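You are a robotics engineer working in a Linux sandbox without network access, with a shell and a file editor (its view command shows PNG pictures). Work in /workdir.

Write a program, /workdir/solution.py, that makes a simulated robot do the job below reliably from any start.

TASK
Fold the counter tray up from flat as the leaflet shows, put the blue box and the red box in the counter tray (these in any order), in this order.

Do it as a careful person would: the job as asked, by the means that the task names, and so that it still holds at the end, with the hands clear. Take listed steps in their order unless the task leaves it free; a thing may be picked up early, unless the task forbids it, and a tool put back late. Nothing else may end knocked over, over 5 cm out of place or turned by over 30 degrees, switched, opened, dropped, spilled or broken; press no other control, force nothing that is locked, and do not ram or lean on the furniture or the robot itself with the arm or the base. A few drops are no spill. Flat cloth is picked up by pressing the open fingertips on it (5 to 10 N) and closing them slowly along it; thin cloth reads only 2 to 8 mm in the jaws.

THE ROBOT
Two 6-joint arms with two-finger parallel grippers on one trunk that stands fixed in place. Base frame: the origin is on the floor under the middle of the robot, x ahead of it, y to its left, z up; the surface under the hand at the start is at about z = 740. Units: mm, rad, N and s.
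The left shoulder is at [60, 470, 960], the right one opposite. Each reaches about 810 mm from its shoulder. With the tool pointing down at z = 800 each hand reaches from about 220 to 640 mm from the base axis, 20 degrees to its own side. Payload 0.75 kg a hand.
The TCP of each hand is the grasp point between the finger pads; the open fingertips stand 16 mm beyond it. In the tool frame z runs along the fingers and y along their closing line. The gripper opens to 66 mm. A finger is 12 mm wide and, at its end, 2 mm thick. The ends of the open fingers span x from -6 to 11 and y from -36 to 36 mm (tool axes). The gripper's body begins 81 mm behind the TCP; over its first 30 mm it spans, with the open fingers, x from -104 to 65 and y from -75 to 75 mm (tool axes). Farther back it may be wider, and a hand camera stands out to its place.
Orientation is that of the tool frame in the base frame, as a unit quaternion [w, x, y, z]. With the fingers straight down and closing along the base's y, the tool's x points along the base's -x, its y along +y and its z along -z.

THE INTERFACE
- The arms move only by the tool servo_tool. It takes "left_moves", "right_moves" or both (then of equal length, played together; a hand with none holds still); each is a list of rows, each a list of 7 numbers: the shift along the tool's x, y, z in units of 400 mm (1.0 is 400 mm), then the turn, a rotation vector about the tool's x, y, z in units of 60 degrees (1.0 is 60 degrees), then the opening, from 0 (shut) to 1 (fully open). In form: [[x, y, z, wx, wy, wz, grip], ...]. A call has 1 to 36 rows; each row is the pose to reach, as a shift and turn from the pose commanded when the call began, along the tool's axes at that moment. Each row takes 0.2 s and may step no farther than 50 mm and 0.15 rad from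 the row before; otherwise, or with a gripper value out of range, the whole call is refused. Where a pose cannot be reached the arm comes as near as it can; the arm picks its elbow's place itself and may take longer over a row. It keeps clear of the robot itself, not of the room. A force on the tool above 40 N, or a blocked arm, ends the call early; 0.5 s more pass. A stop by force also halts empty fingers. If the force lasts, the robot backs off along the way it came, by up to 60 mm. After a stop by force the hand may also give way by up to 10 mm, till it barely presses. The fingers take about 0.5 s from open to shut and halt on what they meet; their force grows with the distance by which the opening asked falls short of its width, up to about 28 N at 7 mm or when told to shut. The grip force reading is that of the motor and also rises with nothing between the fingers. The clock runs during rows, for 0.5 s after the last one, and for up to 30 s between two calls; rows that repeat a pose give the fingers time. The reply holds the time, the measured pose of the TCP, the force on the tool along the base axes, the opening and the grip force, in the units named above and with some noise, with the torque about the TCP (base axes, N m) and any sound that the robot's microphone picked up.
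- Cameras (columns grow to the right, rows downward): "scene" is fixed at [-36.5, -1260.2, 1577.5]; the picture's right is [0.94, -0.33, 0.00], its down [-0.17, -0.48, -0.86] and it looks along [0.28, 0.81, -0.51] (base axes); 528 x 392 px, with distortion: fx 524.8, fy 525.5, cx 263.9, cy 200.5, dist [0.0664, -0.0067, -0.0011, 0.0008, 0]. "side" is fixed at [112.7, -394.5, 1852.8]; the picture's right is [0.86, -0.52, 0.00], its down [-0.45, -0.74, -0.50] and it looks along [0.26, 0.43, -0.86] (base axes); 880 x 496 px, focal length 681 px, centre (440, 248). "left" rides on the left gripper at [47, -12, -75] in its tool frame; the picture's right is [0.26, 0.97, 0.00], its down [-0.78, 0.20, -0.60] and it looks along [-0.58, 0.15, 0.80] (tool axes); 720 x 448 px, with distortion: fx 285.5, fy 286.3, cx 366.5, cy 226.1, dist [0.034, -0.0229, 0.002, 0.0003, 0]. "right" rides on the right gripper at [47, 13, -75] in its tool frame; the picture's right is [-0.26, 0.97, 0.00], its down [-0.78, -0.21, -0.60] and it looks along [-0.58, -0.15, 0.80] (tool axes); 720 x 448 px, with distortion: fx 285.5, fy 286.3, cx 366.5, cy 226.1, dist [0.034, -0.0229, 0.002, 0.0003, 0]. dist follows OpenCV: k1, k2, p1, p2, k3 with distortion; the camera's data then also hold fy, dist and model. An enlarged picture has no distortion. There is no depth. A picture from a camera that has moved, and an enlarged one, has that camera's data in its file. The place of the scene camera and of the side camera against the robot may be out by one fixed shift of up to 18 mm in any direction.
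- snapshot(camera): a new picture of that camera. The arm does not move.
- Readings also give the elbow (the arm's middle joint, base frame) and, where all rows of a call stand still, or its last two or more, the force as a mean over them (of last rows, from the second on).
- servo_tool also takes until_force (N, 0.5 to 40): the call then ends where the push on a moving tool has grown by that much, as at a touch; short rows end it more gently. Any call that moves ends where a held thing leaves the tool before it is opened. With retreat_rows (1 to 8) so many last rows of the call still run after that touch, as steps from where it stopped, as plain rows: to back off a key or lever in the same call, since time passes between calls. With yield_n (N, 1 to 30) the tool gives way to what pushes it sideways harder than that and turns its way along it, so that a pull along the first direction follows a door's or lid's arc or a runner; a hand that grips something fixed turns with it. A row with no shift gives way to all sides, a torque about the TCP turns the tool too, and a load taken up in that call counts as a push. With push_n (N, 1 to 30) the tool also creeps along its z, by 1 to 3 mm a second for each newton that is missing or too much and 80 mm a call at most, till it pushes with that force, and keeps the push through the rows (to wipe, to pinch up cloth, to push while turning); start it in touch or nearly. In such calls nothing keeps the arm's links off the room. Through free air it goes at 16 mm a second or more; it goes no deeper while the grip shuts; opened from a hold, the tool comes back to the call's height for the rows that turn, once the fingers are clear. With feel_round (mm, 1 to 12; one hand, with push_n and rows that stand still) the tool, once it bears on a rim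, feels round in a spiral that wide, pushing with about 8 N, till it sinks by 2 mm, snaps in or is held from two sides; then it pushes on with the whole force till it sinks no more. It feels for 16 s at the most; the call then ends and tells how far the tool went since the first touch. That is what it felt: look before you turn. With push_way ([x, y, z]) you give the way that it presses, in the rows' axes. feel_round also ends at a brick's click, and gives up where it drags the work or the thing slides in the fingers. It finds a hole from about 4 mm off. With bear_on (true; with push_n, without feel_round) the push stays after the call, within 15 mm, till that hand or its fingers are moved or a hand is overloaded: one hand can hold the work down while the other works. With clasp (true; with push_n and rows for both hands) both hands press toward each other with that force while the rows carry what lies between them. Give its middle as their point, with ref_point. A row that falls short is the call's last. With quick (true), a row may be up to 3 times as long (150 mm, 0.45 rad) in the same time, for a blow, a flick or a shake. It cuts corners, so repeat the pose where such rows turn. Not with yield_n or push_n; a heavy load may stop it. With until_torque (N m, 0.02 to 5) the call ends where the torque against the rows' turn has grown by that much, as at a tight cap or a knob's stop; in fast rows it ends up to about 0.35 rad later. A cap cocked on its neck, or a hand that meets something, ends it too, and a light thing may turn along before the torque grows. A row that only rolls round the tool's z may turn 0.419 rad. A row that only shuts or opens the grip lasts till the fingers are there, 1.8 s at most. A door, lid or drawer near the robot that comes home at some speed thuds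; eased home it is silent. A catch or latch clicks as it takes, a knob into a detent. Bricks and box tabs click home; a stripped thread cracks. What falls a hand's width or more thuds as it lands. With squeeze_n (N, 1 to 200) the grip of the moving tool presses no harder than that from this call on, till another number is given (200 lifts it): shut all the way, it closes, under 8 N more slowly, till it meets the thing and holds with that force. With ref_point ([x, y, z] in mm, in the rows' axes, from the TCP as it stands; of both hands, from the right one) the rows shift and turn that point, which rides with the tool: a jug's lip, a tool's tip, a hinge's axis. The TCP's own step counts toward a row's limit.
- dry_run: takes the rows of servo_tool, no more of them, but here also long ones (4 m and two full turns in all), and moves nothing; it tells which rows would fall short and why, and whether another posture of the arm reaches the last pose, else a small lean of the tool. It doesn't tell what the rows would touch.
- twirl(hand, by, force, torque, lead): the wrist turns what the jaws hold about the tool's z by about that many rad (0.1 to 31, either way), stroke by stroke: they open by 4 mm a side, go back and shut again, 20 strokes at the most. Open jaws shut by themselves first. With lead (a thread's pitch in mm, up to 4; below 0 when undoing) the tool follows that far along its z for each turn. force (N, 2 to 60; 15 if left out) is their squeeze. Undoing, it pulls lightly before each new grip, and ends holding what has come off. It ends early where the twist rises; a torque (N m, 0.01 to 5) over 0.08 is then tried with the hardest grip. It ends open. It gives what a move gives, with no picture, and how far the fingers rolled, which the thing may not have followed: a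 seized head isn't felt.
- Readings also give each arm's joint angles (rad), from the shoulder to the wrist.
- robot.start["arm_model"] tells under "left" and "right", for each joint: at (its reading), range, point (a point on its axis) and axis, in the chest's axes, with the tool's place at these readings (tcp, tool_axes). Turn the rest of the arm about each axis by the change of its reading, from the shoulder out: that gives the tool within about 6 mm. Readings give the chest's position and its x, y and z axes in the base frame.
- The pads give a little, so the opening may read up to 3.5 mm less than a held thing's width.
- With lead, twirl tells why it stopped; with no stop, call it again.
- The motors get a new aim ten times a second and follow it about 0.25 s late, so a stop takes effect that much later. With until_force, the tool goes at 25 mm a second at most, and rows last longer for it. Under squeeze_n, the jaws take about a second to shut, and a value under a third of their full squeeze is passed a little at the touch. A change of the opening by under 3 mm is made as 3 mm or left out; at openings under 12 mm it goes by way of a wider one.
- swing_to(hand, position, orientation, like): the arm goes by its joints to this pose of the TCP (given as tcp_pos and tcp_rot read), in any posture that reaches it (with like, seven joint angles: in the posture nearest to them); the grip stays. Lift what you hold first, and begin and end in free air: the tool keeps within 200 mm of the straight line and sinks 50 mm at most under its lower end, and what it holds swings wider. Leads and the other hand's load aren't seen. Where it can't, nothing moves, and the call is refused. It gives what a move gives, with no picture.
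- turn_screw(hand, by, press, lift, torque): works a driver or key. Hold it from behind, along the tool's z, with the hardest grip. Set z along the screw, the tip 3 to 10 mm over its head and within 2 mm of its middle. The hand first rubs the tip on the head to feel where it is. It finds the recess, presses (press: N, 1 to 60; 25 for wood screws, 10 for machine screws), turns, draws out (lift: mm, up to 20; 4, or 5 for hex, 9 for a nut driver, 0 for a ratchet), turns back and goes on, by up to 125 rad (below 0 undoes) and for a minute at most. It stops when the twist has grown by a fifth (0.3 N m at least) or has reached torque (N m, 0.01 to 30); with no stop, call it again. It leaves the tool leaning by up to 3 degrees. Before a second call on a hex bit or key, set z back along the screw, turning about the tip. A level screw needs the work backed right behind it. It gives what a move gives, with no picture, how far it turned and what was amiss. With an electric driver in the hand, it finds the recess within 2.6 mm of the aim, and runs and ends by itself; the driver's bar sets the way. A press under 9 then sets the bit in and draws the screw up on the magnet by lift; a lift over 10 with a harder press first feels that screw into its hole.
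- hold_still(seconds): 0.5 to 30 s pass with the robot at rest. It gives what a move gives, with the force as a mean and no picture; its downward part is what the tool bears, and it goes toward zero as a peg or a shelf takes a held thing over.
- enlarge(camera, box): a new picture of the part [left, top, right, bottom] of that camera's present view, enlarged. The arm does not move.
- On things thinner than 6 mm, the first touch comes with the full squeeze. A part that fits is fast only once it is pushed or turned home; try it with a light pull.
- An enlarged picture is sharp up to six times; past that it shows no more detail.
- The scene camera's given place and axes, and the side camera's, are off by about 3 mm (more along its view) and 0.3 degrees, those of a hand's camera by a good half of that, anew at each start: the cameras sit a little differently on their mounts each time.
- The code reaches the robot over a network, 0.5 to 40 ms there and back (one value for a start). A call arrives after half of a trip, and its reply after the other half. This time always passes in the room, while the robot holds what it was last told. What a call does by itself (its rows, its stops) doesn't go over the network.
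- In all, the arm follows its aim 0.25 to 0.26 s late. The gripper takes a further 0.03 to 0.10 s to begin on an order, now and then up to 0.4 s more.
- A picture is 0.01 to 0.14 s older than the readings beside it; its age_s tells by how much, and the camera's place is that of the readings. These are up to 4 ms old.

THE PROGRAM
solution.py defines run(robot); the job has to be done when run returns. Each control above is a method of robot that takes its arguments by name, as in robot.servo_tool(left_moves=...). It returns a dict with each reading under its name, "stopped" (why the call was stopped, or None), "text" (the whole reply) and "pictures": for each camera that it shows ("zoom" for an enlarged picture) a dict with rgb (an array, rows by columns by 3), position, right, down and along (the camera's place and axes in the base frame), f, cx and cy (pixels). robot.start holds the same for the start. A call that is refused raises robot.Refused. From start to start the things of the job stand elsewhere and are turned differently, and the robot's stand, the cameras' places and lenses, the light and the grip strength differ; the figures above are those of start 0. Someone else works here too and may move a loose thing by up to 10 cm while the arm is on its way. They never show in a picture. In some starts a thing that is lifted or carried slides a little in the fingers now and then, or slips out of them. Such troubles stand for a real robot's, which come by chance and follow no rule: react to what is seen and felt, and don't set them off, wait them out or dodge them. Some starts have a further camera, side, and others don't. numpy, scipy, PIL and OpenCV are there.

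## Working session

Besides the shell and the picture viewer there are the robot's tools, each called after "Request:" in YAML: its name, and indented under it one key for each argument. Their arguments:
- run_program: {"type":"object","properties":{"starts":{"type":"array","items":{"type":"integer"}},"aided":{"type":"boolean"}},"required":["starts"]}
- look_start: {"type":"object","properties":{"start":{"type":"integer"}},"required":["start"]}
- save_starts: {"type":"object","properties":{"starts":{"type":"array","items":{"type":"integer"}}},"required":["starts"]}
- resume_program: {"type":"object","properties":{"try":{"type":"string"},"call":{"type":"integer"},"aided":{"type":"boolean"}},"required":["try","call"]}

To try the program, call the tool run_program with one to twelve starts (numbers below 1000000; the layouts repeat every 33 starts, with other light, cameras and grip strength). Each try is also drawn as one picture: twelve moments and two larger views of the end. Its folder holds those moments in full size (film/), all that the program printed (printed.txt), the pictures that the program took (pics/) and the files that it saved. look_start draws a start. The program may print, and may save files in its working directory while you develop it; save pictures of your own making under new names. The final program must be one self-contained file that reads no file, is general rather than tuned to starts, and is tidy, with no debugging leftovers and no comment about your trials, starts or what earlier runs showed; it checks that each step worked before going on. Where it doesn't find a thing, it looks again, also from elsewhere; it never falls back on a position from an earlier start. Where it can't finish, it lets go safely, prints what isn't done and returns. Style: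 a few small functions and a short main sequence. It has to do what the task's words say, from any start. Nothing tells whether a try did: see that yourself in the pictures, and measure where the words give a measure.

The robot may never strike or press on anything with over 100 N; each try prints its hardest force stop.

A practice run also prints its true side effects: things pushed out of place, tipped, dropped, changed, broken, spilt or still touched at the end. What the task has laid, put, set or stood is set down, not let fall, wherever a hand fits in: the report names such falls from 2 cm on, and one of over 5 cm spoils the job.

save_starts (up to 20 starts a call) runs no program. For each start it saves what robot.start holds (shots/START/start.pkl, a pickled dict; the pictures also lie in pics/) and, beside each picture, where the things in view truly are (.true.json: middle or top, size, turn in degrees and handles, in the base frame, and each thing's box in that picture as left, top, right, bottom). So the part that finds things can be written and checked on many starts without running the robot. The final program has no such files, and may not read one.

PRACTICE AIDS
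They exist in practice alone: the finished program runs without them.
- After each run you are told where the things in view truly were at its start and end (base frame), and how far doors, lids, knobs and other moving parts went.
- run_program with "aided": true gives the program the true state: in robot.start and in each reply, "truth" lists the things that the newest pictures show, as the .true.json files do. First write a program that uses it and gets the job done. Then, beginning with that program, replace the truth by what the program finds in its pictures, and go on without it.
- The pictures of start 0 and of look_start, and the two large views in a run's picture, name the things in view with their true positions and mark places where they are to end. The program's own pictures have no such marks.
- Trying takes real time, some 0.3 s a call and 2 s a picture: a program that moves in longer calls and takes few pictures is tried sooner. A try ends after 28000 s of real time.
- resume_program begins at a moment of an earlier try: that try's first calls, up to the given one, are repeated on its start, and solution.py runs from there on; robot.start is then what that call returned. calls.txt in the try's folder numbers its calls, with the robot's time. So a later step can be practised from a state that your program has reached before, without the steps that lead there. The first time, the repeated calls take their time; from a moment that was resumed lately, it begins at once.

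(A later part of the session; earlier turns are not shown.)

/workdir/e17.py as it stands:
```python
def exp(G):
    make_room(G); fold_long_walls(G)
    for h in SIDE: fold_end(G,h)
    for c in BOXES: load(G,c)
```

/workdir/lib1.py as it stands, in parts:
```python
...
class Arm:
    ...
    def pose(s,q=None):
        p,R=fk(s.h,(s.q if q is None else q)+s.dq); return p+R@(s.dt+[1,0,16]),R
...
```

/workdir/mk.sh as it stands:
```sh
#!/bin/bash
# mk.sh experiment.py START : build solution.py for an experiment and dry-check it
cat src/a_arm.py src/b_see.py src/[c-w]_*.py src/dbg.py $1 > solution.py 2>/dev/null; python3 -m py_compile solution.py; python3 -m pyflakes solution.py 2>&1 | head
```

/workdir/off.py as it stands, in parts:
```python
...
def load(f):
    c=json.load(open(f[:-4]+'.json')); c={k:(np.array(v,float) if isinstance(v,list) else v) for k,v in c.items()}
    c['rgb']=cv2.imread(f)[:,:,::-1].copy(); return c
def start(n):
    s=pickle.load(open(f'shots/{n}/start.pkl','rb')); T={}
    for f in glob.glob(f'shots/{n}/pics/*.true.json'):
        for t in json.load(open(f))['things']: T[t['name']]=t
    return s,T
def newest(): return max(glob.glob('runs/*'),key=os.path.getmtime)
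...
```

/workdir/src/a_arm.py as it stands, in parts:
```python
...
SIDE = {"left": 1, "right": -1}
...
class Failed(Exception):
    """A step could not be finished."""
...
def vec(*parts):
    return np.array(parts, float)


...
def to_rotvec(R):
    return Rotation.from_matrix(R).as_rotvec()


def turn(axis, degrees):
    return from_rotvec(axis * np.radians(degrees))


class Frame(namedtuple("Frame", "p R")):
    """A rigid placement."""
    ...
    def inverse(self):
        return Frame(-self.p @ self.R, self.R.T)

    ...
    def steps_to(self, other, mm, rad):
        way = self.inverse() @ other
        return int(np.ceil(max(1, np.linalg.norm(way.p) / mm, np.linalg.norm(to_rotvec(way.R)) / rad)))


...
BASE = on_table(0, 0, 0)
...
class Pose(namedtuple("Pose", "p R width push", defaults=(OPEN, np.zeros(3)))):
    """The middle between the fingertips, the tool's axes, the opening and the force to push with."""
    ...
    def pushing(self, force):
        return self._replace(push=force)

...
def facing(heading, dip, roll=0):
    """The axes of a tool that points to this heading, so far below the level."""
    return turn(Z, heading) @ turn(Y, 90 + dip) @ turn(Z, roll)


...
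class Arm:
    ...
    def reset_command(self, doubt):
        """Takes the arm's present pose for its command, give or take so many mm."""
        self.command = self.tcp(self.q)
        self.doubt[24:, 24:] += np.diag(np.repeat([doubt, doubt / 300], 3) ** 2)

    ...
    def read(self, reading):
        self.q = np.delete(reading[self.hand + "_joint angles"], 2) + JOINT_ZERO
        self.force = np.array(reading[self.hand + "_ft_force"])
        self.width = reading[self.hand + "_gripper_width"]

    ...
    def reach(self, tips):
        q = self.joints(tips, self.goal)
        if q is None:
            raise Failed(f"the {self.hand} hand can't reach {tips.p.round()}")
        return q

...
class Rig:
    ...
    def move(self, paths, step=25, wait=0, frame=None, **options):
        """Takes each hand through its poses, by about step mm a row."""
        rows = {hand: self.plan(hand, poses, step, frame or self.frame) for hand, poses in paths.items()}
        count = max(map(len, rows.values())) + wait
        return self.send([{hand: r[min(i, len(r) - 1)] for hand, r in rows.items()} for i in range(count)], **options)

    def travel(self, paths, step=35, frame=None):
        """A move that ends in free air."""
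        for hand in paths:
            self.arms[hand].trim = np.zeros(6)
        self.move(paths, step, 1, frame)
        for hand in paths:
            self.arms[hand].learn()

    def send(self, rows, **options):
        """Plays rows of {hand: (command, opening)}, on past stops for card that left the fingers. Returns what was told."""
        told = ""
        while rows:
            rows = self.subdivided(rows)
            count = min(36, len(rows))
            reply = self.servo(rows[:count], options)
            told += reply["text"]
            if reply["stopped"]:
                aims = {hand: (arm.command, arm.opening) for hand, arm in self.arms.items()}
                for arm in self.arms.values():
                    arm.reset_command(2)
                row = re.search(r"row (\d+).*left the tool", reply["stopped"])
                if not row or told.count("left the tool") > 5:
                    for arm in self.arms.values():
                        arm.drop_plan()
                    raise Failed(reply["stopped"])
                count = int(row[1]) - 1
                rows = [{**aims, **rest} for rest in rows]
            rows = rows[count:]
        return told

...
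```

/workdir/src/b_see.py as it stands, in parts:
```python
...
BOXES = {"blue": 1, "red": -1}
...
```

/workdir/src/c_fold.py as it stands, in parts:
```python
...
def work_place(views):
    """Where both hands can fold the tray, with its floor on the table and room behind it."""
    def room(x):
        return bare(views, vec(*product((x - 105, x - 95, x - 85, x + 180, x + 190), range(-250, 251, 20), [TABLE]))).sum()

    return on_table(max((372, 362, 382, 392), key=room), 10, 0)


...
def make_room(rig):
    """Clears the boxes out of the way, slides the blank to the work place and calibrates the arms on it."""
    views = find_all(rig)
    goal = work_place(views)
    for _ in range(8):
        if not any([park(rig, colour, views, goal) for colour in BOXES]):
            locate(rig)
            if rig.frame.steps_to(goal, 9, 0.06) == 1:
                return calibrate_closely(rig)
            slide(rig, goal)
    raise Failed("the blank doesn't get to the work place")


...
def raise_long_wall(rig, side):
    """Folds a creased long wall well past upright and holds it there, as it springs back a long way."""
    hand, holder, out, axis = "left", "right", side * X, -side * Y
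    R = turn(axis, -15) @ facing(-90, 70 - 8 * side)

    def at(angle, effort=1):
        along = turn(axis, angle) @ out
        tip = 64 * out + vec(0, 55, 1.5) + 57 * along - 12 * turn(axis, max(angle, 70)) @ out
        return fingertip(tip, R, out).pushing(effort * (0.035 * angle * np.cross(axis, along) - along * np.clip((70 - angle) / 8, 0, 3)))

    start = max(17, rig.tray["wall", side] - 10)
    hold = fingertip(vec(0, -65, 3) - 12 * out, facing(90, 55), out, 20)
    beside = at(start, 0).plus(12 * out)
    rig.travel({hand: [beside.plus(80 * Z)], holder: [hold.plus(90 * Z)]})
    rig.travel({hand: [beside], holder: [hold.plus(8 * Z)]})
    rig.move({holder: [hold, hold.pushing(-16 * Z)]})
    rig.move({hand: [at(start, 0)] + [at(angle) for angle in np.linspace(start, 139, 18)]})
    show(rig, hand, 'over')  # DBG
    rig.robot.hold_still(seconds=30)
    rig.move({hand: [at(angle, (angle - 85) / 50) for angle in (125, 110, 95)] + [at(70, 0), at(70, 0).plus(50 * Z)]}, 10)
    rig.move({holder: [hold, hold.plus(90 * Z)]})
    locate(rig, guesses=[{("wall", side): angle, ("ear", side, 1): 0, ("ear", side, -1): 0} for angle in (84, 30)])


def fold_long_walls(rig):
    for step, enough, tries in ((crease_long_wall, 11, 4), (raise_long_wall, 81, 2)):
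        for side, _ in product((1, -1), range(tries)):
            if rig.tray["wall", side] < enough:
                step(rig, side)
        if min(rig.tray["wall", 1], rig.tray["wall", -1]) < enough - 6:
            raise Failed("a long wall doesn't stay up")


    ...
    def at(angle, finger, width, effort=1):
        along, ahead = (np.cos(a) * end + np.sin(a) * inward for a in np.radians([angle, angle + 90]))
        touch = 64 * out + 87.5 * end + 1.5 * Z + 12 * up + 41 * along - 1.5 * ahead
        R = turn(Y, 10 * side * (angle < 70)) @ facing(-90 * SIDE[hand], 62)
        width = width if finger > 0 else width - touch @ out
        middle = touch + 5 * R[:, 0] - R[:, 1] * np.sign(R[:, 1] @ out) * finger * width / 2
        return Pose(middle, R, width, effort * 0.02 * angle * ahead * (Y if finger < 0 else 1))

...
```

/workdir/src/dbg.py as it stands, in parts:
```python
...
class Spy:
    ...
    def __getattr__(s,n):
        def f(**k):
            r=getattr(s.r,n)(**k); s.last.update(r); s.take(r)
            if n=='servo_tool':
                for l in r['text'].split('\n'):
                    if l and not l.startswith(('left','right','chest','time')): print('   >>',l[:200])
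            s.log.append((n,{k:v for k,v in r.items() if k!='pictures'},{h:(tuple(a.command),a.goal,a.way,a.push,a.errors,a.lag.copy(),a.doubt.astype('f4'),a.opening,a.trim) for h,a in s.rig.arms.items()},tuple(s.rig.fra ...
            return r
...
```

View /workdir/runs/041_start31/film.png

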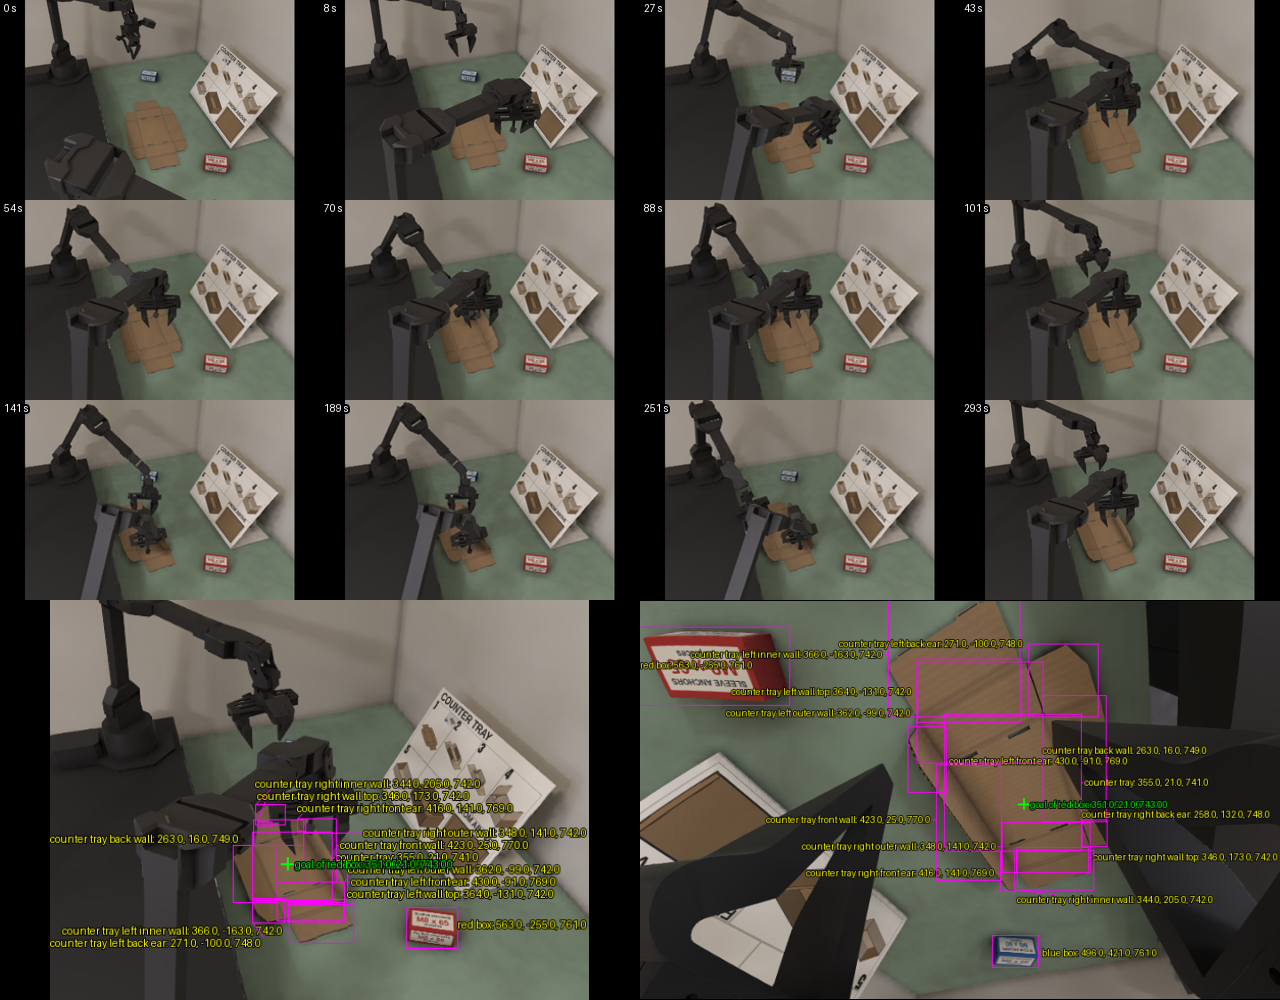

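```bash
cd /workdir && python3 - <<'E'
from off import *
log=pickle.load(open(newest()+'/log.pkl','rb'))
for i in (88,89,90):
    print(i,log[i-1][1]['text'][:1500]); print({k:v for k,v in log[i-1][1].items() if k not in('text','truth') and not k.startswith(('left','right','chest'))})
    print([ (h,np.round(log[i-1][2][h][0][0],1),np.round(log[i-1][2][h][1],2)) for h in SIDE])
E
sed -n 86,92p runs/041_start31/calls.txt | cut -c1-300
```

```text
88 time: 201.1
left_tcp_pos: [258.2, 72.4, 849.4]
left_tcp_rot: [0.146, 0.719, 0.678, 0.049]
left_ft_force: [0.6, -1.1, 3.8]
left_torque: [0.23, 0.08, 0.04]
left_gripper_width: 66.0
left_grip_force: 0.0
left_joint angles: [1.197, 0.347, 0.0, 1.878, -0.311, 0.702, -0.216]
left_elbow: [117.9, 323.0, 1222.1]
right_tcp_pos: [377.8, -48.1, 845.6]
right_tcp_rot: [-0.2, 0.715, -0.638, -0.204]
right_ft_force: [-4.9, -5.5, 1.9]
right_torque: [0.0, -0.16, -0.07]
right_gripper_width: 20.8
right_grip_force: 0.0
right_joint angles: [0.766, 0.545, 0.0, 1.641, 0.716, 0.691, -1.421]
right_elbow: [209.0, -326.9, 1186.1]
left joints allow a turn about the tool's z of: [2.793, -3.142]
right joints allow a turn about the tool's z of: [4.363, -1.571]
chest position: [0.1, -0.1, 960.1]
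chest axes: [[1.0, 0.0, 0.0], [0.0, 1.0, 0.0], [0.0, 0.0, 1.0]]
{'stopped': None, 'time': 201.1}
[('left', array([257.9,  72.8, 846.4]), array([ 1.2 ,  0.54,  1.68, -0.31,  0.7 , -0.22])), ('right', array([379.8, -46.9, 846.1]), array([ 0.77,  0.74,  1.45,  0.71,  0.7 , -1.42]))]
89 time: 202.2
left_tcp_pos: [259.0, 72.2, 788.7]
left_tcp_rot: [0.149, 0.72, 0.676, 0.05]
left_ft_force: [2.2, -2.1, 3.1]
left_torque: [0.23, 0.1, 0.11]
left_gripper_width: 66.0
left_grip_force: 0.0
left_joint angles: [1.197, 0.48, 0.0, 1.913, -0.401, 0.541, -0.113]
left_elbow: [130.0, 292.1, 1197.9]
left hand out of reach, approached as far as the arm can: row 3 (row 3: the arm would meet the robot's body; short by 19.0 mm and 0.0 rad)
right_tcp_pos: [375.0, -49.5, 764.5]
right_tcp_rot: [-0.195, 0.717, -0.636, -0.208]
right_ft_force: [-5.4, -4.6, 3.7]
right_torque: [0.04, 0.15, 0.15]
right_gripper_width: 20.8
right_grip_force: 0.0
right_joint angles: [0.764, 0.716, 0.0, 1.656, 0.897, 0.578, -1.649]
right_elbow: [233.9, -302.9, 1147.1]
left joints allow a turn about the tool's z of: [0.0, -2.443]
right joints allow a turn about the tool's z of: [4.712, -1.396]
chest position: [0.1, -0.1, 960.1]
chest axes: [[1.0, 0.0, 0.0], [0.0, 1.0, 0.0], [0.0, 0.0, 1.0]]
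{'stopped': None, 'time': 202.2}
[('left', array([258.5,  73.9, 766.5]), array([ 1.2 ,  0.73,  1.72, -0.44,  0.5 , -0.07])), ('right', array([378. , -47.2, 763.5]), array([ 0.77,  0.91,  1.46,  0.91,  0.58, -1.66]))]
90 time: 203.1
left_tcp_pos: [258.8, 72.4, 788.3]
left_tcp_rot: [0.149, 0.72, 0.676, 0.05]
left_ft_force: [1.1, -2.1, 3.9]
left_torque: [0.21, 0.04, 0.08]
left_gripper_width: 66.0
left_grip_force: 0.0
left_joint angles: [1.197, 0.482, 0.0, 1.913, -0.401, 0.541, -0.113]
left_elbow: [130.0, 292.1, 1197.9]
right_tcp_pos: [375.0, -49.5, 757.0]
right_tcp_rot: [-0.196, 0.718, -0.634, -0.209]
right_ft_force: [-8.1, -10.3, 23.4]
right_torque: [-0.03, 0.2, -0.03]
right_gripper_width: 20.8
right_grip_force: 0.1
right_joint angles: [0.763, 0.733, 0.0, 1.655, 0.927, 0.567, -1.686]
right_elbow: [236.8, -301.1, 1143.0]
right joints allow a turn about the tool's z of: [4.712, -1.396]
chest position: [-0.2, -0.2, 960.1]
chest axes: [[1.0, 0.0, 0.0003], [0.0, 1.0, 0.0001], [-0.0003, -0.0001, 1.0]]
{'stopped': None, 'time': 203.1}
[('left', array([258.5,  73.9, 766.5]), array([ 1.2 ,  0.73,  1.72, -0.44,  0.5 , -0.07])), ('right', array([368.9, -57.8, 731.6]), array([ 0.77,  0.93,  1.46,  0.93,  0.57, -1.69]))]
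86 195.9 s snapshot
87 195.9 s snapshot
88 201.1 s servo_tool
89 202.2 s servo_tool
90 203.1 s servo_tool
91 207.4 s servo_tool
92 238.0 s hold_still
```

```bash
cd /workdir && python3 - <<'E'
import glob,pickle
for f in sorted(glob.glob('runs/*/log.pkl')):
    try: log=pickle.load(open(f,'rb'))
    except Exception as e: continue
    t=0
    for i,l in enumerate(log,1):
        r=[x for x in l if isinstance(x,dict) and 'text' in x] if isinstance(l,(tuple,list)) else [l]
        if not r or not isinstance(r[0],dict): continue
        for s in r[0].get('text','').split('\n'):
            if 'reach' in s or 'short' in s: print(f[5:16],i,round(r[0].get('time',0)-t,1),s[:220])
        t=r[0].get('time',t)
E
python3 - <<'E'
import sys; sys.path.insert(0,'/workdir')
import os; os.chdir('/workdir')
from off import *
for n in range(33):
    s,T=start(n); l=[t for k,t in T.items() if 'leaf' in k]
    t=T['counter tray']; print(n,np.round(t['centre'][:2]),t['yaw'],'|',[(np.round(x.get('centre',x.get('top'))[:2]).tolist(),x.get('yaw')) for x in l],[np.round(T[c+' box']['centre'][:2]).tolist() for c in BOXES if c+' box' in T])
E
```

```text
041_start31 89 1.1 left hand out of reach, approached as far as the arm can: row 3 (row 3: the arm would meet the robot's body; short by 19.0 mm and 0.0 rad)
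0 [455.  -5.] 74.0 | [] [[411.0, 343.0], [543.0, -225.0]]
1 [350. 149.] 149.0 | [] [[322.0, 463.0], [533.0, -144.0]]
2 [469. 240.] -71.0 | [] [[346.0, 512.0], [437.0, -149.0]]
3 [556. 286.] -96.0 | [] [[371.0, 305.0], [478.0, 9.0]]
4 [444.  81.] -128.0 | [] [[380.0, 409.0], [491.0, -256.0]]
5 [362. 149.] -90.0 | [] [[452.0, 384.0], [370.0, -232.0]]
6 [449.  15.] -72.0 | [] [[433.0, 398.0], [557.0, -317.0]]
7 [396.  39.] -49.0 | [] [[349.0, 474.0], [315.0, -180.0]]
8 [462. 147.] 83.0 | [] [[542.0, 441.0], [352.0, -191.0]]
9 [406. 126.] -119.0 | [] [[345.0, 405.0], [391.0, -178.0]]
10 [391. 109.] 137.0 | [] [[294.0, 371.0], [415.0, -224.0]]
11 [474.  38.] -122.0 | [] [[344.0, 326.0], [455.0, -217.0]]
12 [418.  82.] -136.0 | [] [[425.0, 295.0], [369.0, -266.0]]
13 [451.   4.] -77.0 | [] [[276.0, 392.0], [354.0, -208.0]]
14 [480. 129.] -97.0 | [] [[433.0, 442.0], [540.0, -268.0]]
15 [395.   1.] 25.0 | [] [[288.0, 273.0], [391.0, -230.0]]
16 [422. 142.] -100.0 | [] [[613.0, 374.0], [383.0, -259.0]]
17 [329. 140.] 83.0 | [] [[258.0, 401.0], [280.0, -125.0]]
18 [468. 145.] 18.0 | [] [[398.0, 352.0], [487.0, -161.0]]
19 [516. 163.] -114.0 | [] [[518.0, 437.0], [401.0, -163.0]]
20 [416. 170.] 112.0 | [] [[398.0, 446.0], [381.0, -185.0]]
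21 [482.  87.] 72.0 | [] [[341.0, 361.0], [344.0, -196.0]]
22 [406. 130.] -17.0 | [] [[348.0, 454.0], [592.0, -130.0]]
23 [436.  80.] -112.0 | [] [[372.0, 388.0], [326.0, -189.0]]
24 [381. 103.] -108.0 | [] [[322.0, 428.0], [443.0, -190.0]]
25 [387. 105.] 49.0 | [] [[412.0, 459.0], [521.0, -196.0]]
26 [444.  53.] 64.0 | [] [[419.0, 303.0], [320.0, -213.0]]
27 [349. 169.] -85.0 | [] [[537.0, 489.0], [437.0, -156.0]]
28 [339.  25.] 61.0 | [] [[403.0, 298.0], [488.0, -201.0]]
29 [397. 146.] -24.0 | [] [[581.0, 460.0], [394.0, -184.0]]
30 [435.  84.] -123.0 | [] [[396.0, 333.0], [506.0, -260.0]]
31 [393.  17.] 85.0 | [] [[496.0, 421.0], [563.0, -255.0]]
32 [421. 127.] 66.0 | [] [[322.0, 435.0], [542.0, -147.0]]
```

```bash
cd /workdir
cat > e18.py <<'E'
def exp(G):
    a=G.arms['left']
    G.travel({'left':[Pose(vec(300,70,120),facing(-90,80))]},frame=BASE)
    for lean in (15,8,0):
      o=''
      for x in range(200,290,10):
        R=turn(Y,-lean)@facing(-90,78)
        w=a.command.inverse()@Frame(vec(x,70,760+lean*.5),R)
        r=G.robot.r.dry_run(left_moves=[np.r_[w.p/400,np.degrees(to_rotvec(w.R))/60,1].tolist()])
        m=re.search(r'short by ([\d.]+)',r['text']); o+=' %d:%s'%(x,m[1] if m else '-')
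        if x in(200,280) and lean==15: print(r['text'][:300],list(r))
      print(lean,o)
E
./mk.sh e18.py
```

```text
python3.13: No module named pyflakes
```

Request:
run_program:
  starts: [17,0]
  aided: true

```text
start 17: the program ran to its end; ended at 4 s after 28 calls; force stops 0; side effects: none; picture: runs/042_start17/film.png
truly, at the start (base frame, mm): counter tray middle [329.0, 140.0, 741.0], turned 83.0 degrees; blue box middle [258.0, 401.0, 761.0], turned 125.0 degrees; counter tray inside top [325.0, 141.0, 743.0], turned 83.0 degrees; red box middle [280.0, -125.0, 761.0], turned 102.0 degrees; counter tray left wall top middle [310.0, -11.0, 741.0], turned to 0.0 degrees (shut 90.0, open 0.0); counter tray left outer wall middle [314.0, 21.0, 741.0], turned to 0.0 degrees (shut 90.0, open 0.0); counter tray left inner wall middle [306.0, -42.0, 741.0], turned to 0.0 degrees (shut 90.0, open 0.0); counter tray left back ear middle [223.0, 37.0, 741.0], turned to 0.0 degrees (shut 90.0, open 0.0); counter tray right inner wall middle [352.0, 323.0, 741.0], turned to 0.0 degrees (shut 90.0, open 0.0); counter tray right wall top middle [348.0, 292.0, 741.0], turned to 0.0 degrees (shut 90.0, open 0.0); counter tray left front ear middle [405.0, 14.0, 741.0], turned to 0.0 degrees (shut 90.0, open 0.0); counter tray right outer wall middle [344.0, 259.0, 741.0], turned to 0.0 degrees (shut 90.0, open 0.0); counter tray back wall middle [237.0, 152.0, 741.0], turned to 0.0 degrees (shut 90.0, open 0.0); counter tray right front ear middle [435.0, 244.0, 741.0], turned to 0.0 degrees (shut 90.0, open 0.0); counter tray front wall middle [421.0, 129.0, 741.0], turned to 0.0 degrees (shut 90.0, open 0.0); counter tray right back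 ear middle [252.0, 267.0, 741.0], turned to 0.0 degrees (shut 90.0, open 0.0)
truly, at the end (base frame, mm): counter tray middle [329.0, 140.0, 741.0], turned 83.0 degrees; blue box middle [258.0, 401.0, 761.0], turned 125.0 degrees; counter tray inside top [325.0, 141.0, 743.0], turned 83.0 degrees; red box middle [280.0, -125.0, 761.0], turned 102.0 degrees; counter tray left outer wall middle [314.0, 21.0, 741.0], turned to 0.0 degrees (shut 90.0, open 0.0); counter tray back wall middle [237.0, 152.0, 741.0], turned to 0.0 degrees (shut 90.0, open 0.0); counter tray left wall top middle [310.0, -11.0, 741.0], turned to 0.0 degrees (shut 90.0, open 0.0); counter tray left back ear middle [223.0, 37.0, 741.0], turned to 0.0 degrees (shut 90.0, open 0.0); counter tray front wall middle [421.0, 129.0, 741.0], turned to 0.0 degrees (shut 90.0, open 0.0); counter tray left front ear middle [405.0, 14.0, 741.0], turned to 0.0 degrees (shut 90.0, open 0.0); counter tray left inner wall middle [306.0, -42.0, 741.0], turned to 0.0 degrees (shut 90.0, open 0.0); counter tray right outer wall middle [344.0, 259.0, 741.0], turned to 0.0 degrees (shut 90.0, open 0.0); counter tray right back ear middle [252.0, 267.0, 741.0], turned to 0.0 degrees (shut 90.0, open 0.0); counter tray right front ear middle [435.0, 244.0, 741.0], turned to 0.0 degrees (shut 90.0, open 0.0); counter tray right wall top middle [348.0, 292.0, 741.0], turned to 0.0 degrees (shut 90.0, open 0.0); counter tray right inner wall middle [352.0, 323.0, 741.0], turned to 0.0 degrees (shut 90.0, open 0.0)
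truly, parts that move: counter tray left wall top turns from 90 (shut) to 0 (open) degrees: 0 at the start, 0 to 0 on the way, 0 at the end; counter tray left outer wall turns from 90 (shut) to 0 (open) degrees: 0 at the start, 0 to 0 on the way, 0 at the end; counter tray left inner wall turns from 90 (shut) to 0 (open) degrees: 0 at the start, 0 to 0 on the way, 0 at the end; counter tray left back ear turns from 90 (shut) to 0 (open) degrees: 0 at the start, 0 to 0 on the way, 0 at the end; counter tray right inner wall turns from 90 (shut) to 0 (open) degrees: 0 at the start, 0 to 0 on the way, 0 at the end; counter tray right wall top turns from 90 (shut) to 0 (open) degrees: 0 at the start, 0 to 0 on the way, 0 at the end; counter tray left front ear turns from 90 (shut) to 0 (open) degrees: 0 at the start, 0 to 0 on the way, 0 at the end; counter tray right outer wall turns from 90 (shut) to 0 (open) degrees: 0 at the start, 0 to 0 on the way, 0 at the end
left hand would fall short: row 1 (row 1: the arm would meet the robot's body; short by 60.0 mm and 0.105 rad; no clear posture reaches the last pose from here) ['stopped', 'text', 'left hand would fall short', 'truth', 'pictures']
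every row is in reach ['stopped', 'text', 'every row is in reach', 'truth', 'pictures']
15  200:60.0 210:52.0 220:44.0 230:34.0 240:24.0 250:16.0 260:16.0 270:8.0 280:-
8  200:58.0 210:50.0 220:40.0 230:30.0 240:17.0 250:10.0 260:8.0 270:- 280:-
0  200:55.0 210:46.0 220:35.0 230:21.0 240:4.0 250:- 260:- 270:- 280:-

start 0: the program ran to its end; ended at 4 s after 28 calls; force stops 0; side effects: none; picture: runs/042_start0/film.png
truly, at the start (base frame, mm): counter tray middle [455.0, -5.0, 741.0], turned 74.0 degrees; blue box middle [411.0, 343.0, 761.0], turned 160.0 degrees; counter tray inside top [451.0, -4.0, 743.0], turned 74.0 degrees; red box middle [543.0, -225.0, 761.0], turned 176.0 degrees; long anchor bolt middle [401.0, -570.0, 798.0], turned -90.0 degrees; counter tray right back ear middle [399.0, 132.0, 741.0], turned to 0.0 degrees (shut 90.0, open 0.0); long slit sleeve middle [401.0, -510.0, 786.0], turned -80.0 degrees; long anchor bolt middle [513.0, -570.0, 798.0], turned -90.0 degrees; counter tray back wall middle [365.0, 21.0, 741.0], turned to 0.0 degrees (shut 90.0, open 0.0); long slit sleeve middle [457.0, -510.0, 786.0], turned -115.0 degrees; counter tray right outer wall middle [489.0, 110.0, 741.0], turned to 0.0 degrees (shut 90.0, open 0.0); drilled bolt holder middle [485.0, -540.0, 757.0], turned -90.0 degrees; counter tray right wall top middle [498.0, 141.0, 741.0], turned to 0.0 degrees (shut 90.0, open 0.0); counter tray right inner wall middle [507.0, 171.0, 741.0], turned to 0.0 degrees (shut 90.0, open 0.0); long anchor bolt middle [569.0, -570.0, 798.0], turned -90.0 degrees; long slit sleeve middle [513.0, -510.0, 786.0], turned -55.0 degrees
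truly, at the end (base frame, mm): counter tray middle [455.0, -5.0, 741.0], turned 74.0 degrees; blue box middle [411.0, 343.0, 761.0], turned 160.0 degrees; counter tray inside top [451.0, -4.0, 743.0], turned 74.0 degrees; red box middle [543.0, -225.0, 761.0], turned 176.0 degrees; counter tray back wall middle [365.0, 21.0, 741.0], turned to 0.0 degrees (shut 90.0, open 0.0); counter tray right back ear middle [399.0, 132.0, 741.0], turned to 0.0 degrees (shut 90.0, open 0.0); counter tray left back ear middle [334.0, -91.0, 741.0], turned to 0.0 degrees (shut 90.0, open 0.0); counter tray right outer wall middle [489.0, 110.0, 741.0], turned to 0.0 degrees (shut 90.0, open 0.0); long anchor bolt middle [401.0, -570.0, 798.0], turned -90.0 degrees; counter tray right wall top middle [498.0, 141.0, 741.0], turned to 0.0 degrees (shut 90.0, open 0.0); counter tray left outer wall middle [421.0, -121.0, 741.0], turned to 0.0 degrees (shut 90.0, open 0.0); counter tray right inner wall middle [507.0, 171.0, 741.0], turned to 0.0 degrees (shut 90.0, open 0.0); counter tray left wall top middle [412.0, -152.0, 741.0], turned to 0.0 degrees (shut 90.0, open 0.0); long slit sleeve middle [401.0, -510.0, 786.0], turned -80.0 degrees; long anchor bolt middle [513.0, -570.0, 798.0], turned -90.0 degrees; counter tray front wall middle [544.0, -31.0, 741.0], turned to 0.0 degrees (shut 90.0, open 0.0)
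truly, parts that move: counter tray right back ear turns from 90 (shut) to 0 (open) degrees: 0 at the start, 0 to 0 on the way, 0 at the end; counter tray back wall turns from 90 (shut) to 0 (open) degrees: 0 at the start, 0 to 0 on the way, 0 at the end; counter tray right outer wall turns from 90 (shut) to 0 (open) degrees: 0 at the start, 0 to 0 on the way, 0 at the end; counter tray right wall top turns from 90 (shut) to 0 (open) degrees: 0 at the start, 0 to 0 on the way, 0 at the end; counter tray right inner wall turns from 90 (shut) to 0 (open) degrees: 0 at the start, 0 to 0 on the way, 0 at the end; counter tray left back ear turns from 90 (shut) to 0 (open) degrees: 0 at the start, 0 to 0 on the way, 0 at the end; counter tray left outer wall turns from 90 (shut) to 0 (open) degrees: 0 at the start, 0 to 0 on the way, 0 at the end; counter tray left wall top turns from 90 (shut) to 0 (open) degrees: 0 at the start, 0 to 0 on the way, 0 at the end
left hand would fall short: row 1 (row 1: the arm would meet the robot's body; short by 53.0 mm and 0.105 rad; no clear posture reaches the last pose from here) ['stopped', 'text', 'left hand would fall short', 'truth', 'pictures']
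every row is in reach ['stopped', 'text', 'every row is in reach', 'truth', 'pictures']
15  200:53.0 210:45.0 220:36.0 230:27.0 240:16.0 250:14.0 260:11.0 270:- 280:-
8  200:53.0 210:43.0 220:33.0 230:21.0 240:9.0 250:9.0 260:- 270:- 280:-
0  200:49.0 210:40.0 220:27.0 230:11.0 240:- 250:- 260:- 270:- 280:-
```

```bash
cd /workdir
cat an15.py
```

```text
from off import *
# top-down maps of the table from the start pictures, with PLACE drawn in
G=np.stack(np.meshgrid(np.arange(800,100,-4.),np.arange(700,-700,-4.),[TABLE],indexing='ij'),-1)[:,:,0]
ims=[]
for n in range(33):
    s,T=start(n); V=[View(s['pictures'][c]) for c in('scene','side')]
    im=np.zeros(G.shape,np.uint8)
    for v in V: im[sample(v.table,v.pixels(G))]=(90,140,90)
    for v in V:
        im[sample(v.card,v.pixels(G))]=(60,130,200)
    for k,c in(('red',(0,0,255)),('blue',(255,80,0))):
        im[sum(sample(v.evidence[k],v.pixels(G+25*Z)) for v in V)>.9]=c
    px=lambda P:np.int32(np.c_[(700-P[:,1])/4,(800-P[:,0])/4])
    for P in tray_solids({**dict.fromkeys(CREASES,0),'x':375,'y':10,'yaw':0}): cv2.polylines(im,[cv2.convexHull(px(P))],True,(255,255,255))
    cv2.putText(im,str(n),(3,14),0,.5,(0,255,255)); ims.append(np.pad(im,((0,2),(0,2),(0,0)),constant_values=255))
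ims+=[ims[0]*0]*2
cv2.imwrite('v/a.png',np.vstack([np.hstack(ims[i:i+5]) for i in range(0,35,5)]))
```

```bash
cd /workdir && sed -i "s/'x':375/'x':390/" an15.py && python3 an15.py
```

```text
(no output)
```

View /workdir/v/a.png

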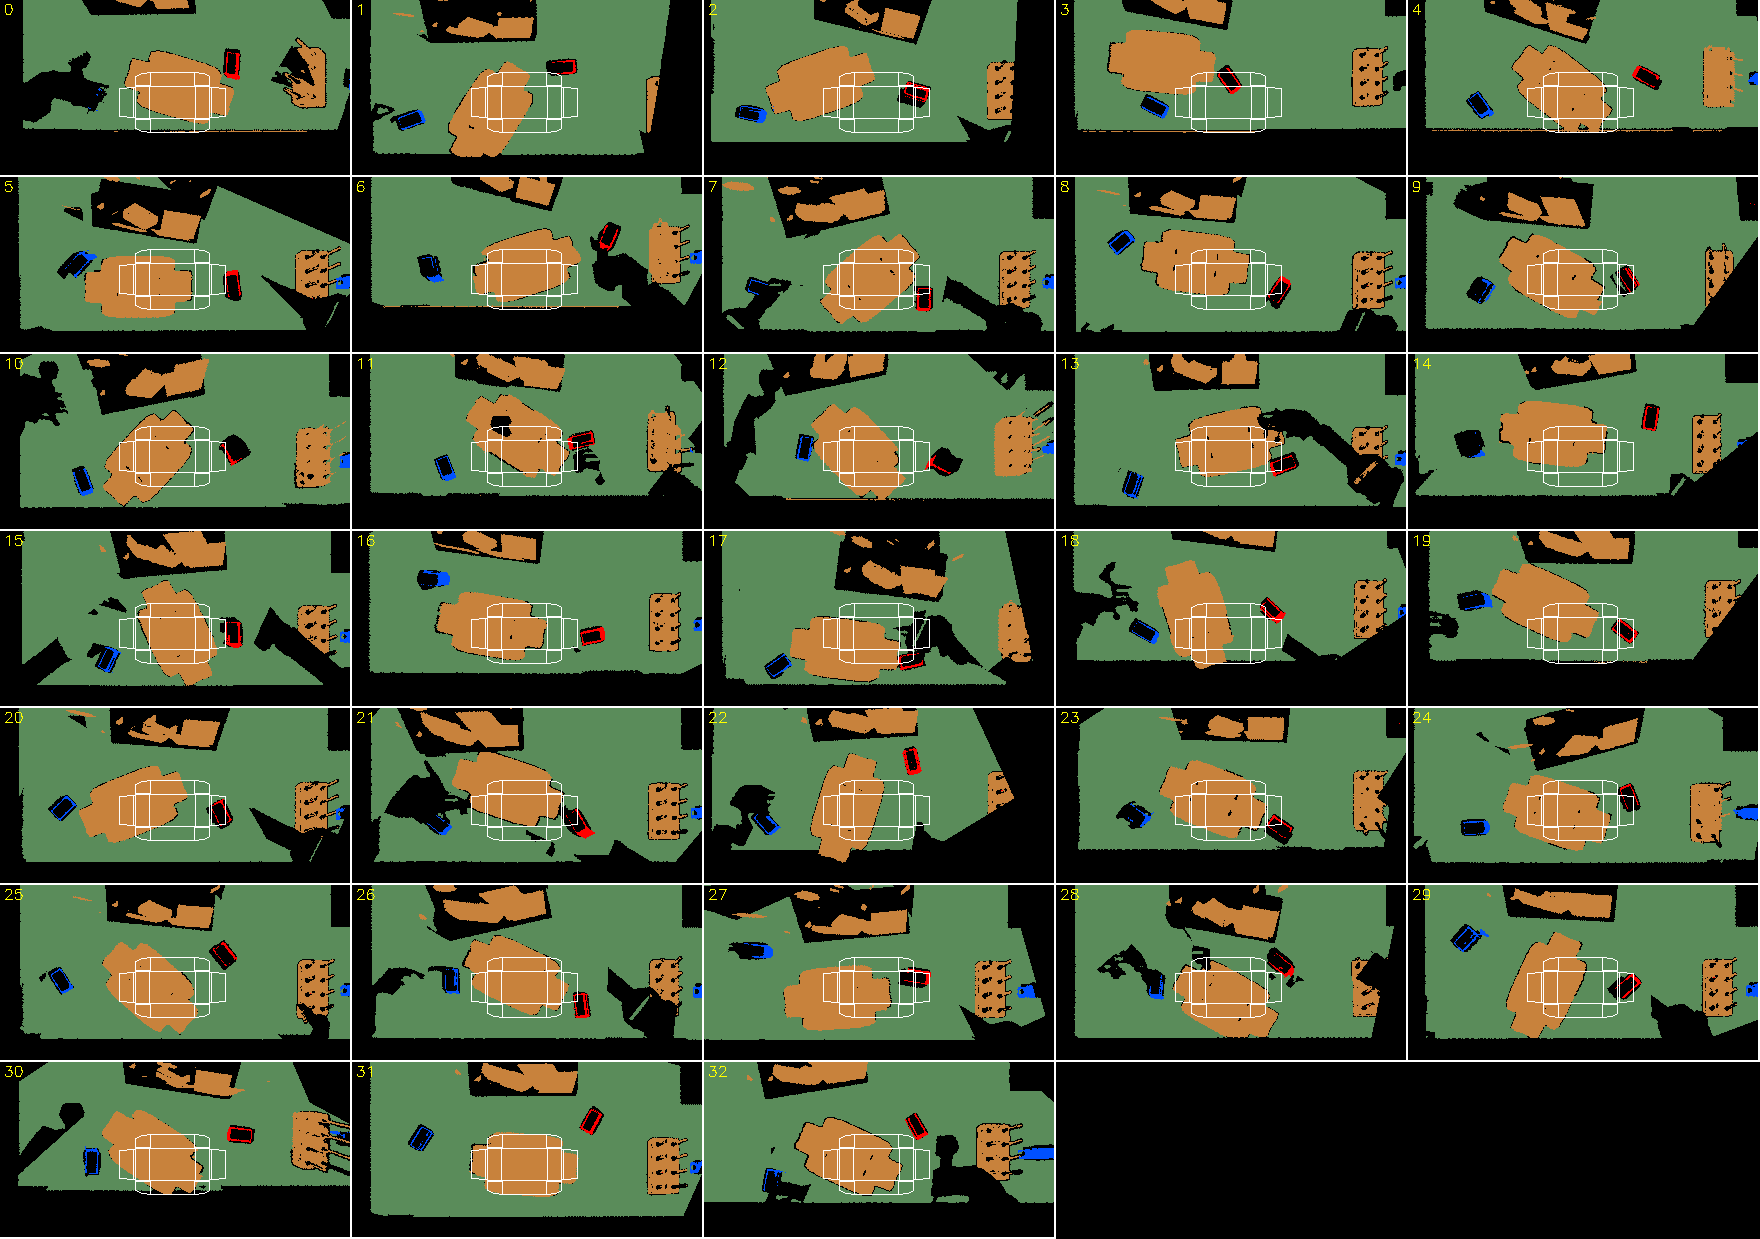

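```bash
cd /workdir && python3 - <<'E'
s=open('src/a_arm.py').read()
s=s.replace('''            if reply["stopped"]:
                aims = {hand: (arm.command, arm.opening) for hand, arm in self.arms.items()}
                for arm in self.arms.values():
                    arm.reset_command(2)
                row = re.search(r"row (\\d+).*left the tool", reply["stopped"])
''','''            stop = reply["stopped"] or "".join(re.findall(".* out of reach.*", reply["text"]))
            if stop:
                aims = {hand: (arm.command, arm.opening) for hand, arm in self.arms.items()}
                for arm in self.arms.values():
                    arm.reset_command(2 if reply["stopped"] else 20)
                row = re.search(r"row (\\d+).*left the tool", stop)
''').replace('raise Failed(reply["stopped"])','raise Failed(stop)')
open('src/a_arm.py','w').write(s)
s=open('src/c_fold.py').read()
s=s.replace("max((372, 362, 382, 392), key=room)","max((386, 378, 394), key=room)").replace("steps_to(goal, 9, 0.06)","steps_to(goal, 8, 0.06)")
s=s.replace("R = turn(axis, -15) @ facing(-90, 70 - 8 * side)","R = turn(axis, -10) @ facing(-90, 70 - 8 * side)")
s=s.replace("- along * np.clip((70 - angle) / 8, 0, 3)))","- 3 * along))")
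s=s.replace("""    rig.move({hand: [at(start, 0)] + [at(angle) for angle in np.linspace(start, 139, 18)]})
""","""    over = [at(start, 0)] + [at(angle) for angle in np.linspace(start, 139, 18)] + [at(140, 1.5)]
    rig.move({hand: over, holder: [hold.pushing(-16 * Z - pose.push * X) for pose in over]})
""")
s=s.replace("for side, _ in product((1, -1), range(tries)):\n            if rig.tray[\"wall\"","for side, _ in product((-1, 1), range(tries)):\n            if rig.tray[\"wall\"")
open('src/c_fold.py','w').write(s)
s=open('src/dbg.py').read()
s=s.replace("if l and not l.startswith(('left','right','chest','time'))","if l and ('reach' in l or not l.startswith(('left','right','chest','time')))")
open('src/dbg.py','w').write(s)
E
./mk.sh e17.py
```

```text
python3.13: No module named pyflakes
```

Request:
run_program:
  starts: [31]
  aided: true

```text
start 31: the program ran to its end; ended at 313 s after 129 calls; force stops 1, the hardest at 40 N; side effects: tray is still touched; tray right inner is still touched; picture: runs/043_start31/film.png
truly, at the start (base frame, mm): counter tray middle [393.0, 17.0, 741.0], turned 85.0 degrees; blue box middle [496.0, 421.0, 761.0], turned 148.0 degrees; counter tray inside top [389.0, 17.0, 743.0], turned 85.0 degrees; red box middle [563.0, -255.0, 761.0], turned -28.0 degrees; long anchor bolt middle [357.0, -570.0, 798.0], turned -90.0 degrees; long anchor bolt middle [301.0, -570.0, 798.0], turned -90.0 degrees; long anchor bolt middle [413.0, -570.0, 798.0], turned -90.0 degrees; long anchor bolt middle [469.0, -570.0, 798.0], turned -90.0 degrees; long slit sleeve middle [357.0, -510.0, 786.0], turned -115.0 degrees; long slit sleeve middle [301.0, -510.0, 786.0], turned -80.0 degrees; drilled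 bolt holder middle [385.0, -540.0, 757.0], turned -90.0 degrees; long slit sleeve middle [413.0, -510.0, 786.0], turned -55.0 degrees; long slit sleeve middle [469.0, -510.0, 786.0], turned -90.0 degrees; counter tray right inner wall middle [409.0, 200.0, 741.0], turned to 0.0 degrees (shut 90.0, open 0.0); counter tray right wall top middle [407.0, 169.0, 741.0], turned to 0.0 degrees (shut 90.0, open 0.0); counter tray right back ear middle [312.0, 140.0, 741.0], turned to 0.0 degrees (shut 90.0, open 0.0)
truly, at the end (base frame, mm): counter tray middle [380.0, 13.0, 741.0], turned 90.0 degrees; blue box middle [496.0, 421.0, 761.0], turned 148.0 degrees; counter tray inside top [376.0, 13.0, 743.0], turned 90.0 degrees; red box middle [563.0, -255.0, 761.0], turned -28.0 degrees; counter tray right wall top middle [380.0, 81.0, 796.0], turned to 65.9 degrees (shut 90.0, open 0.0); counter tray right inner wall middle [380.0, 50.0, 794.0], turned to 9.2 degrees (shut 90.0, open 0.0); counter tray right outer wall middle [380.0, 94.0, 769.0], turned to 109.5 degrees (shut 90.0, open 0.0); counter tray right front ear middle [445.0, 76.0, 773.0], turned to 149.2 degrees (shut 90.0, open 0.0); counter tray left outer wall middle [379.0, -107.0, 742.0], turned to 0.8 degrees (shut 90.0, open 0.0); counter tray right back ear middle [315.0, 76.0, 773.0], turned to 149.5 degrees (shut 90.0, open 0.0); counter tray front wall middle [458.0, 13.0, 767.0], turned to 60.8 degrees (shut 90.0, open 0.0); counter tray back wall middle [302.0, 14.0, 767.0], turned to 60.9 degrees (shut 90.0, open 0.0); counter tray left front ear middle [458.0, -103.0, 765.0], turned to -1.2 degrees (shut 90.0, open 0.0); counter tray left back ear middle [302.0, -102.0, 766.0], turned to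 -0.6 degrees (shut 90.0, open 0.0); counter tray left wall top middle [379.0, -139.0, 742.0], turned to 0.1 degrees (shut 90.0, open 0.0); counter tray left inner wall middle [379.0, -171.0, 743.0], turned to 0.0 degrees (shut 90.0, open 0.0)
truly, parts that move: counter tray right inner wall turns from 90 (shut) to 0 (open) degrees: 0 at the start, 0 to 11.5 on the way, 9.2 at the end; counter tray right wall top turns from 90 (shut) to 0 (open) degrees: 0 at the start, 0 to 65.9 on the way, 65.9 at the end; counter tray right back ear turns from 90 (shut) to 0 (open) degrees: 0 at the start, -11.9 to 172 on the way, 149.5 at the end; counter tray left inner wall turns from 90 (shut) to 0 (open) degrees: 0 at the start, 0 to 0 on the way, 0 at the end; counter tray left wall top turns from 90 (shut) to 0 (open) degrees: 0 at the start, 0 to 0.1 on the way, 0.1 at the end; counter tray left back ear turns from 90 (shut) to 0 (open) degrees: 0 at the start, -11.9 to 0 on the way, -0.6 at the end; counter tray right outer wall turns from 90 (shut) to 0 (open) degrees: 0 at the start, 0 to 109.5 on the way, 109.5 at the end; counter tray left outer wall turns from 90 (shut) to 0 (open) degrees: 0 at the start, 0 to 1.1 on the way, 0.8 at the end
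,-3,-1 red 4,2,-1
#13 m0.007  5.3 0.6 -0.3
slid l -36,90,1 / -36,90,1 w0.0 err -2,1,-2 F 9,-4,2 N0 F0 L[0,0|0,0,0] R[0,0|0,0,0] @-22,-10,1 -1 t0
slid r -8,-110,1 / -8,-110,1 w0.0 err -2,-1,-2 F 7,8,2 N0 F0 L[0,0|0,0,0] R[0,0|0,0,0] @-22,-10,1 -1 t0
#19 m0.006  5.0 0.9 -0.1
cal lrlrlrlrlrlr [0.7 0.5 0.2 0.5 0.7 0.4 0.5 0.5 0.4 0.4 0.9 0.9]
#37 calibrated  6.6 -0.3 0.2
crease l -120,72,9 / -60,71,3 w60.4 err 2,1,0 F -9,8,20 N8 F0 L[0,0|0,0,0] R[0,0|0,0,0] @-7,0,2 -1 t0
crease l -109,72,35 / -63,71,3 w56.0 err 1,1,-2 F -13,7,22 N37 F0 L[0,0|0,0,0] R[0,0|0,0,0] @-7,0,2 -1 t0
crease l -116,72,19 / -63,71,4 w55.2 err 1,1,0 F 4,-6,7 N19 F0 L[0,0|0,0,0] R[0,0|0,0,0] @-6,1,2 -1 t0
#47 m0.004  6.8 -0.0 -0.5 wa-+2
crease l 61,73,3 / 122,73,10 w60.8 err 0,1,1 F 14,-10,11 N15 F9 L[0,0|0,0,0] R[0,0|0,0,0] @-8,1,2 -1 t0
crease l 61,71,4 / 98,71,30 w44.8 err -6,0,-4 F 3,-4,12 N15 F6 L[0,0|0,0,0] R[0,0|0,0,0] @-8,0,2 -1 t0
#56 m0.004  6.8 0.0 0.5 wa-+3
crease l 59,72,3 / 121,72,9 w62.4 err -1,0,0 F 13,-9,10 N15 F15 L[0,0|0,0,0] R[0,0|0,0,0] @-7,0,2 -2 t0
crease l 62,71,4 / 99,71,29 w45.2 err -5,0,-4 F 3,-2,10 N15 F12 L[0,0|0,0,0] R[0,0|0,0,0] @-10,0,2 -1 t0
#65 m0.004  6.8 -0.4 -0.0 wa-+3
over l -32,55,28 / 33,55,39 w66.0 err -2,0,-2 F -9,9,11 N137 F12 L[-3,0|0,0,0] R[-3,0|0,0,0] @-4,1,1 -3 t0
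#75 m0.004  7.8 -0.2 0.0
over l -33,57,42 / 32,56,31 w66.0 err 2,2,0 F 9,-4,2 N84 F135 L[-1,-1|0,0,0] R[-1,-1|0,0,0] @-10,3,1 -1 t0
#85 m0.003  7.6 -0.6 -0.4
#90 m0.004  7.6 -0.6 -0.4
ear l 59,57,11 / 68,57,11 w8.8 err -1,1,2 F -13,13,6 N84 F82 L[-1,172|0,0,0] R[-1,-1|0,0,0] @-8,0,2 0 t0
#98 m0.004  7.0 -0.4 0.4 wa++2
ear l -67,55,9 / -58,55,9 w8.4 err 2,0,0 F 1,0,3 N84 F81 L[172,92|0,0,0] R[-1,-1|0,0,0] @-7,0,2 0 t0
#106 m0.004  6.9 -0.4 0.2 wa-+4 ea-+-64
ear l -67,57,9 / -58,57,9 w8.4 err 2,2,0 F 3,1,3 N84 F81 L[172,92|0,0,0] R[-1,-1|0,0,0] @-7,0,1 0 t0
#114 m0.004  6.9 -0.1 -0.1 wa-+5 ea-+-9
hold r 11,-45,4 / -9,-45,4 w20.0 err 1,0,1 F -8,-7,16 N82 F80 L[99,92|6,3,2] R[-1,-1|1,0,0] @-5,0,1 0 t0
#125 m0.006  6.4 -2.3 -0.5 wa-+3 ea-+-9
rolled l 1,51,61 / 1,76,57 w24.8 err 3,-17,30 F -12,5,27 N65 F65 L[148,148|107,59,11] R[-1,-1|1,0,0] @-6,2,1 0 t0
   >> stops so far: 1, the hardest at 40 N
   >> stopped in row 9 (left hand): the force on the tool passed its limit at 40 N (the readings are from after the stop) (hand on the other arm); the commanded pose is now the measured one
FAILED stopped in row 9 (left hand): the force on the tool passed its limit at 40 N (the readings are from
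```

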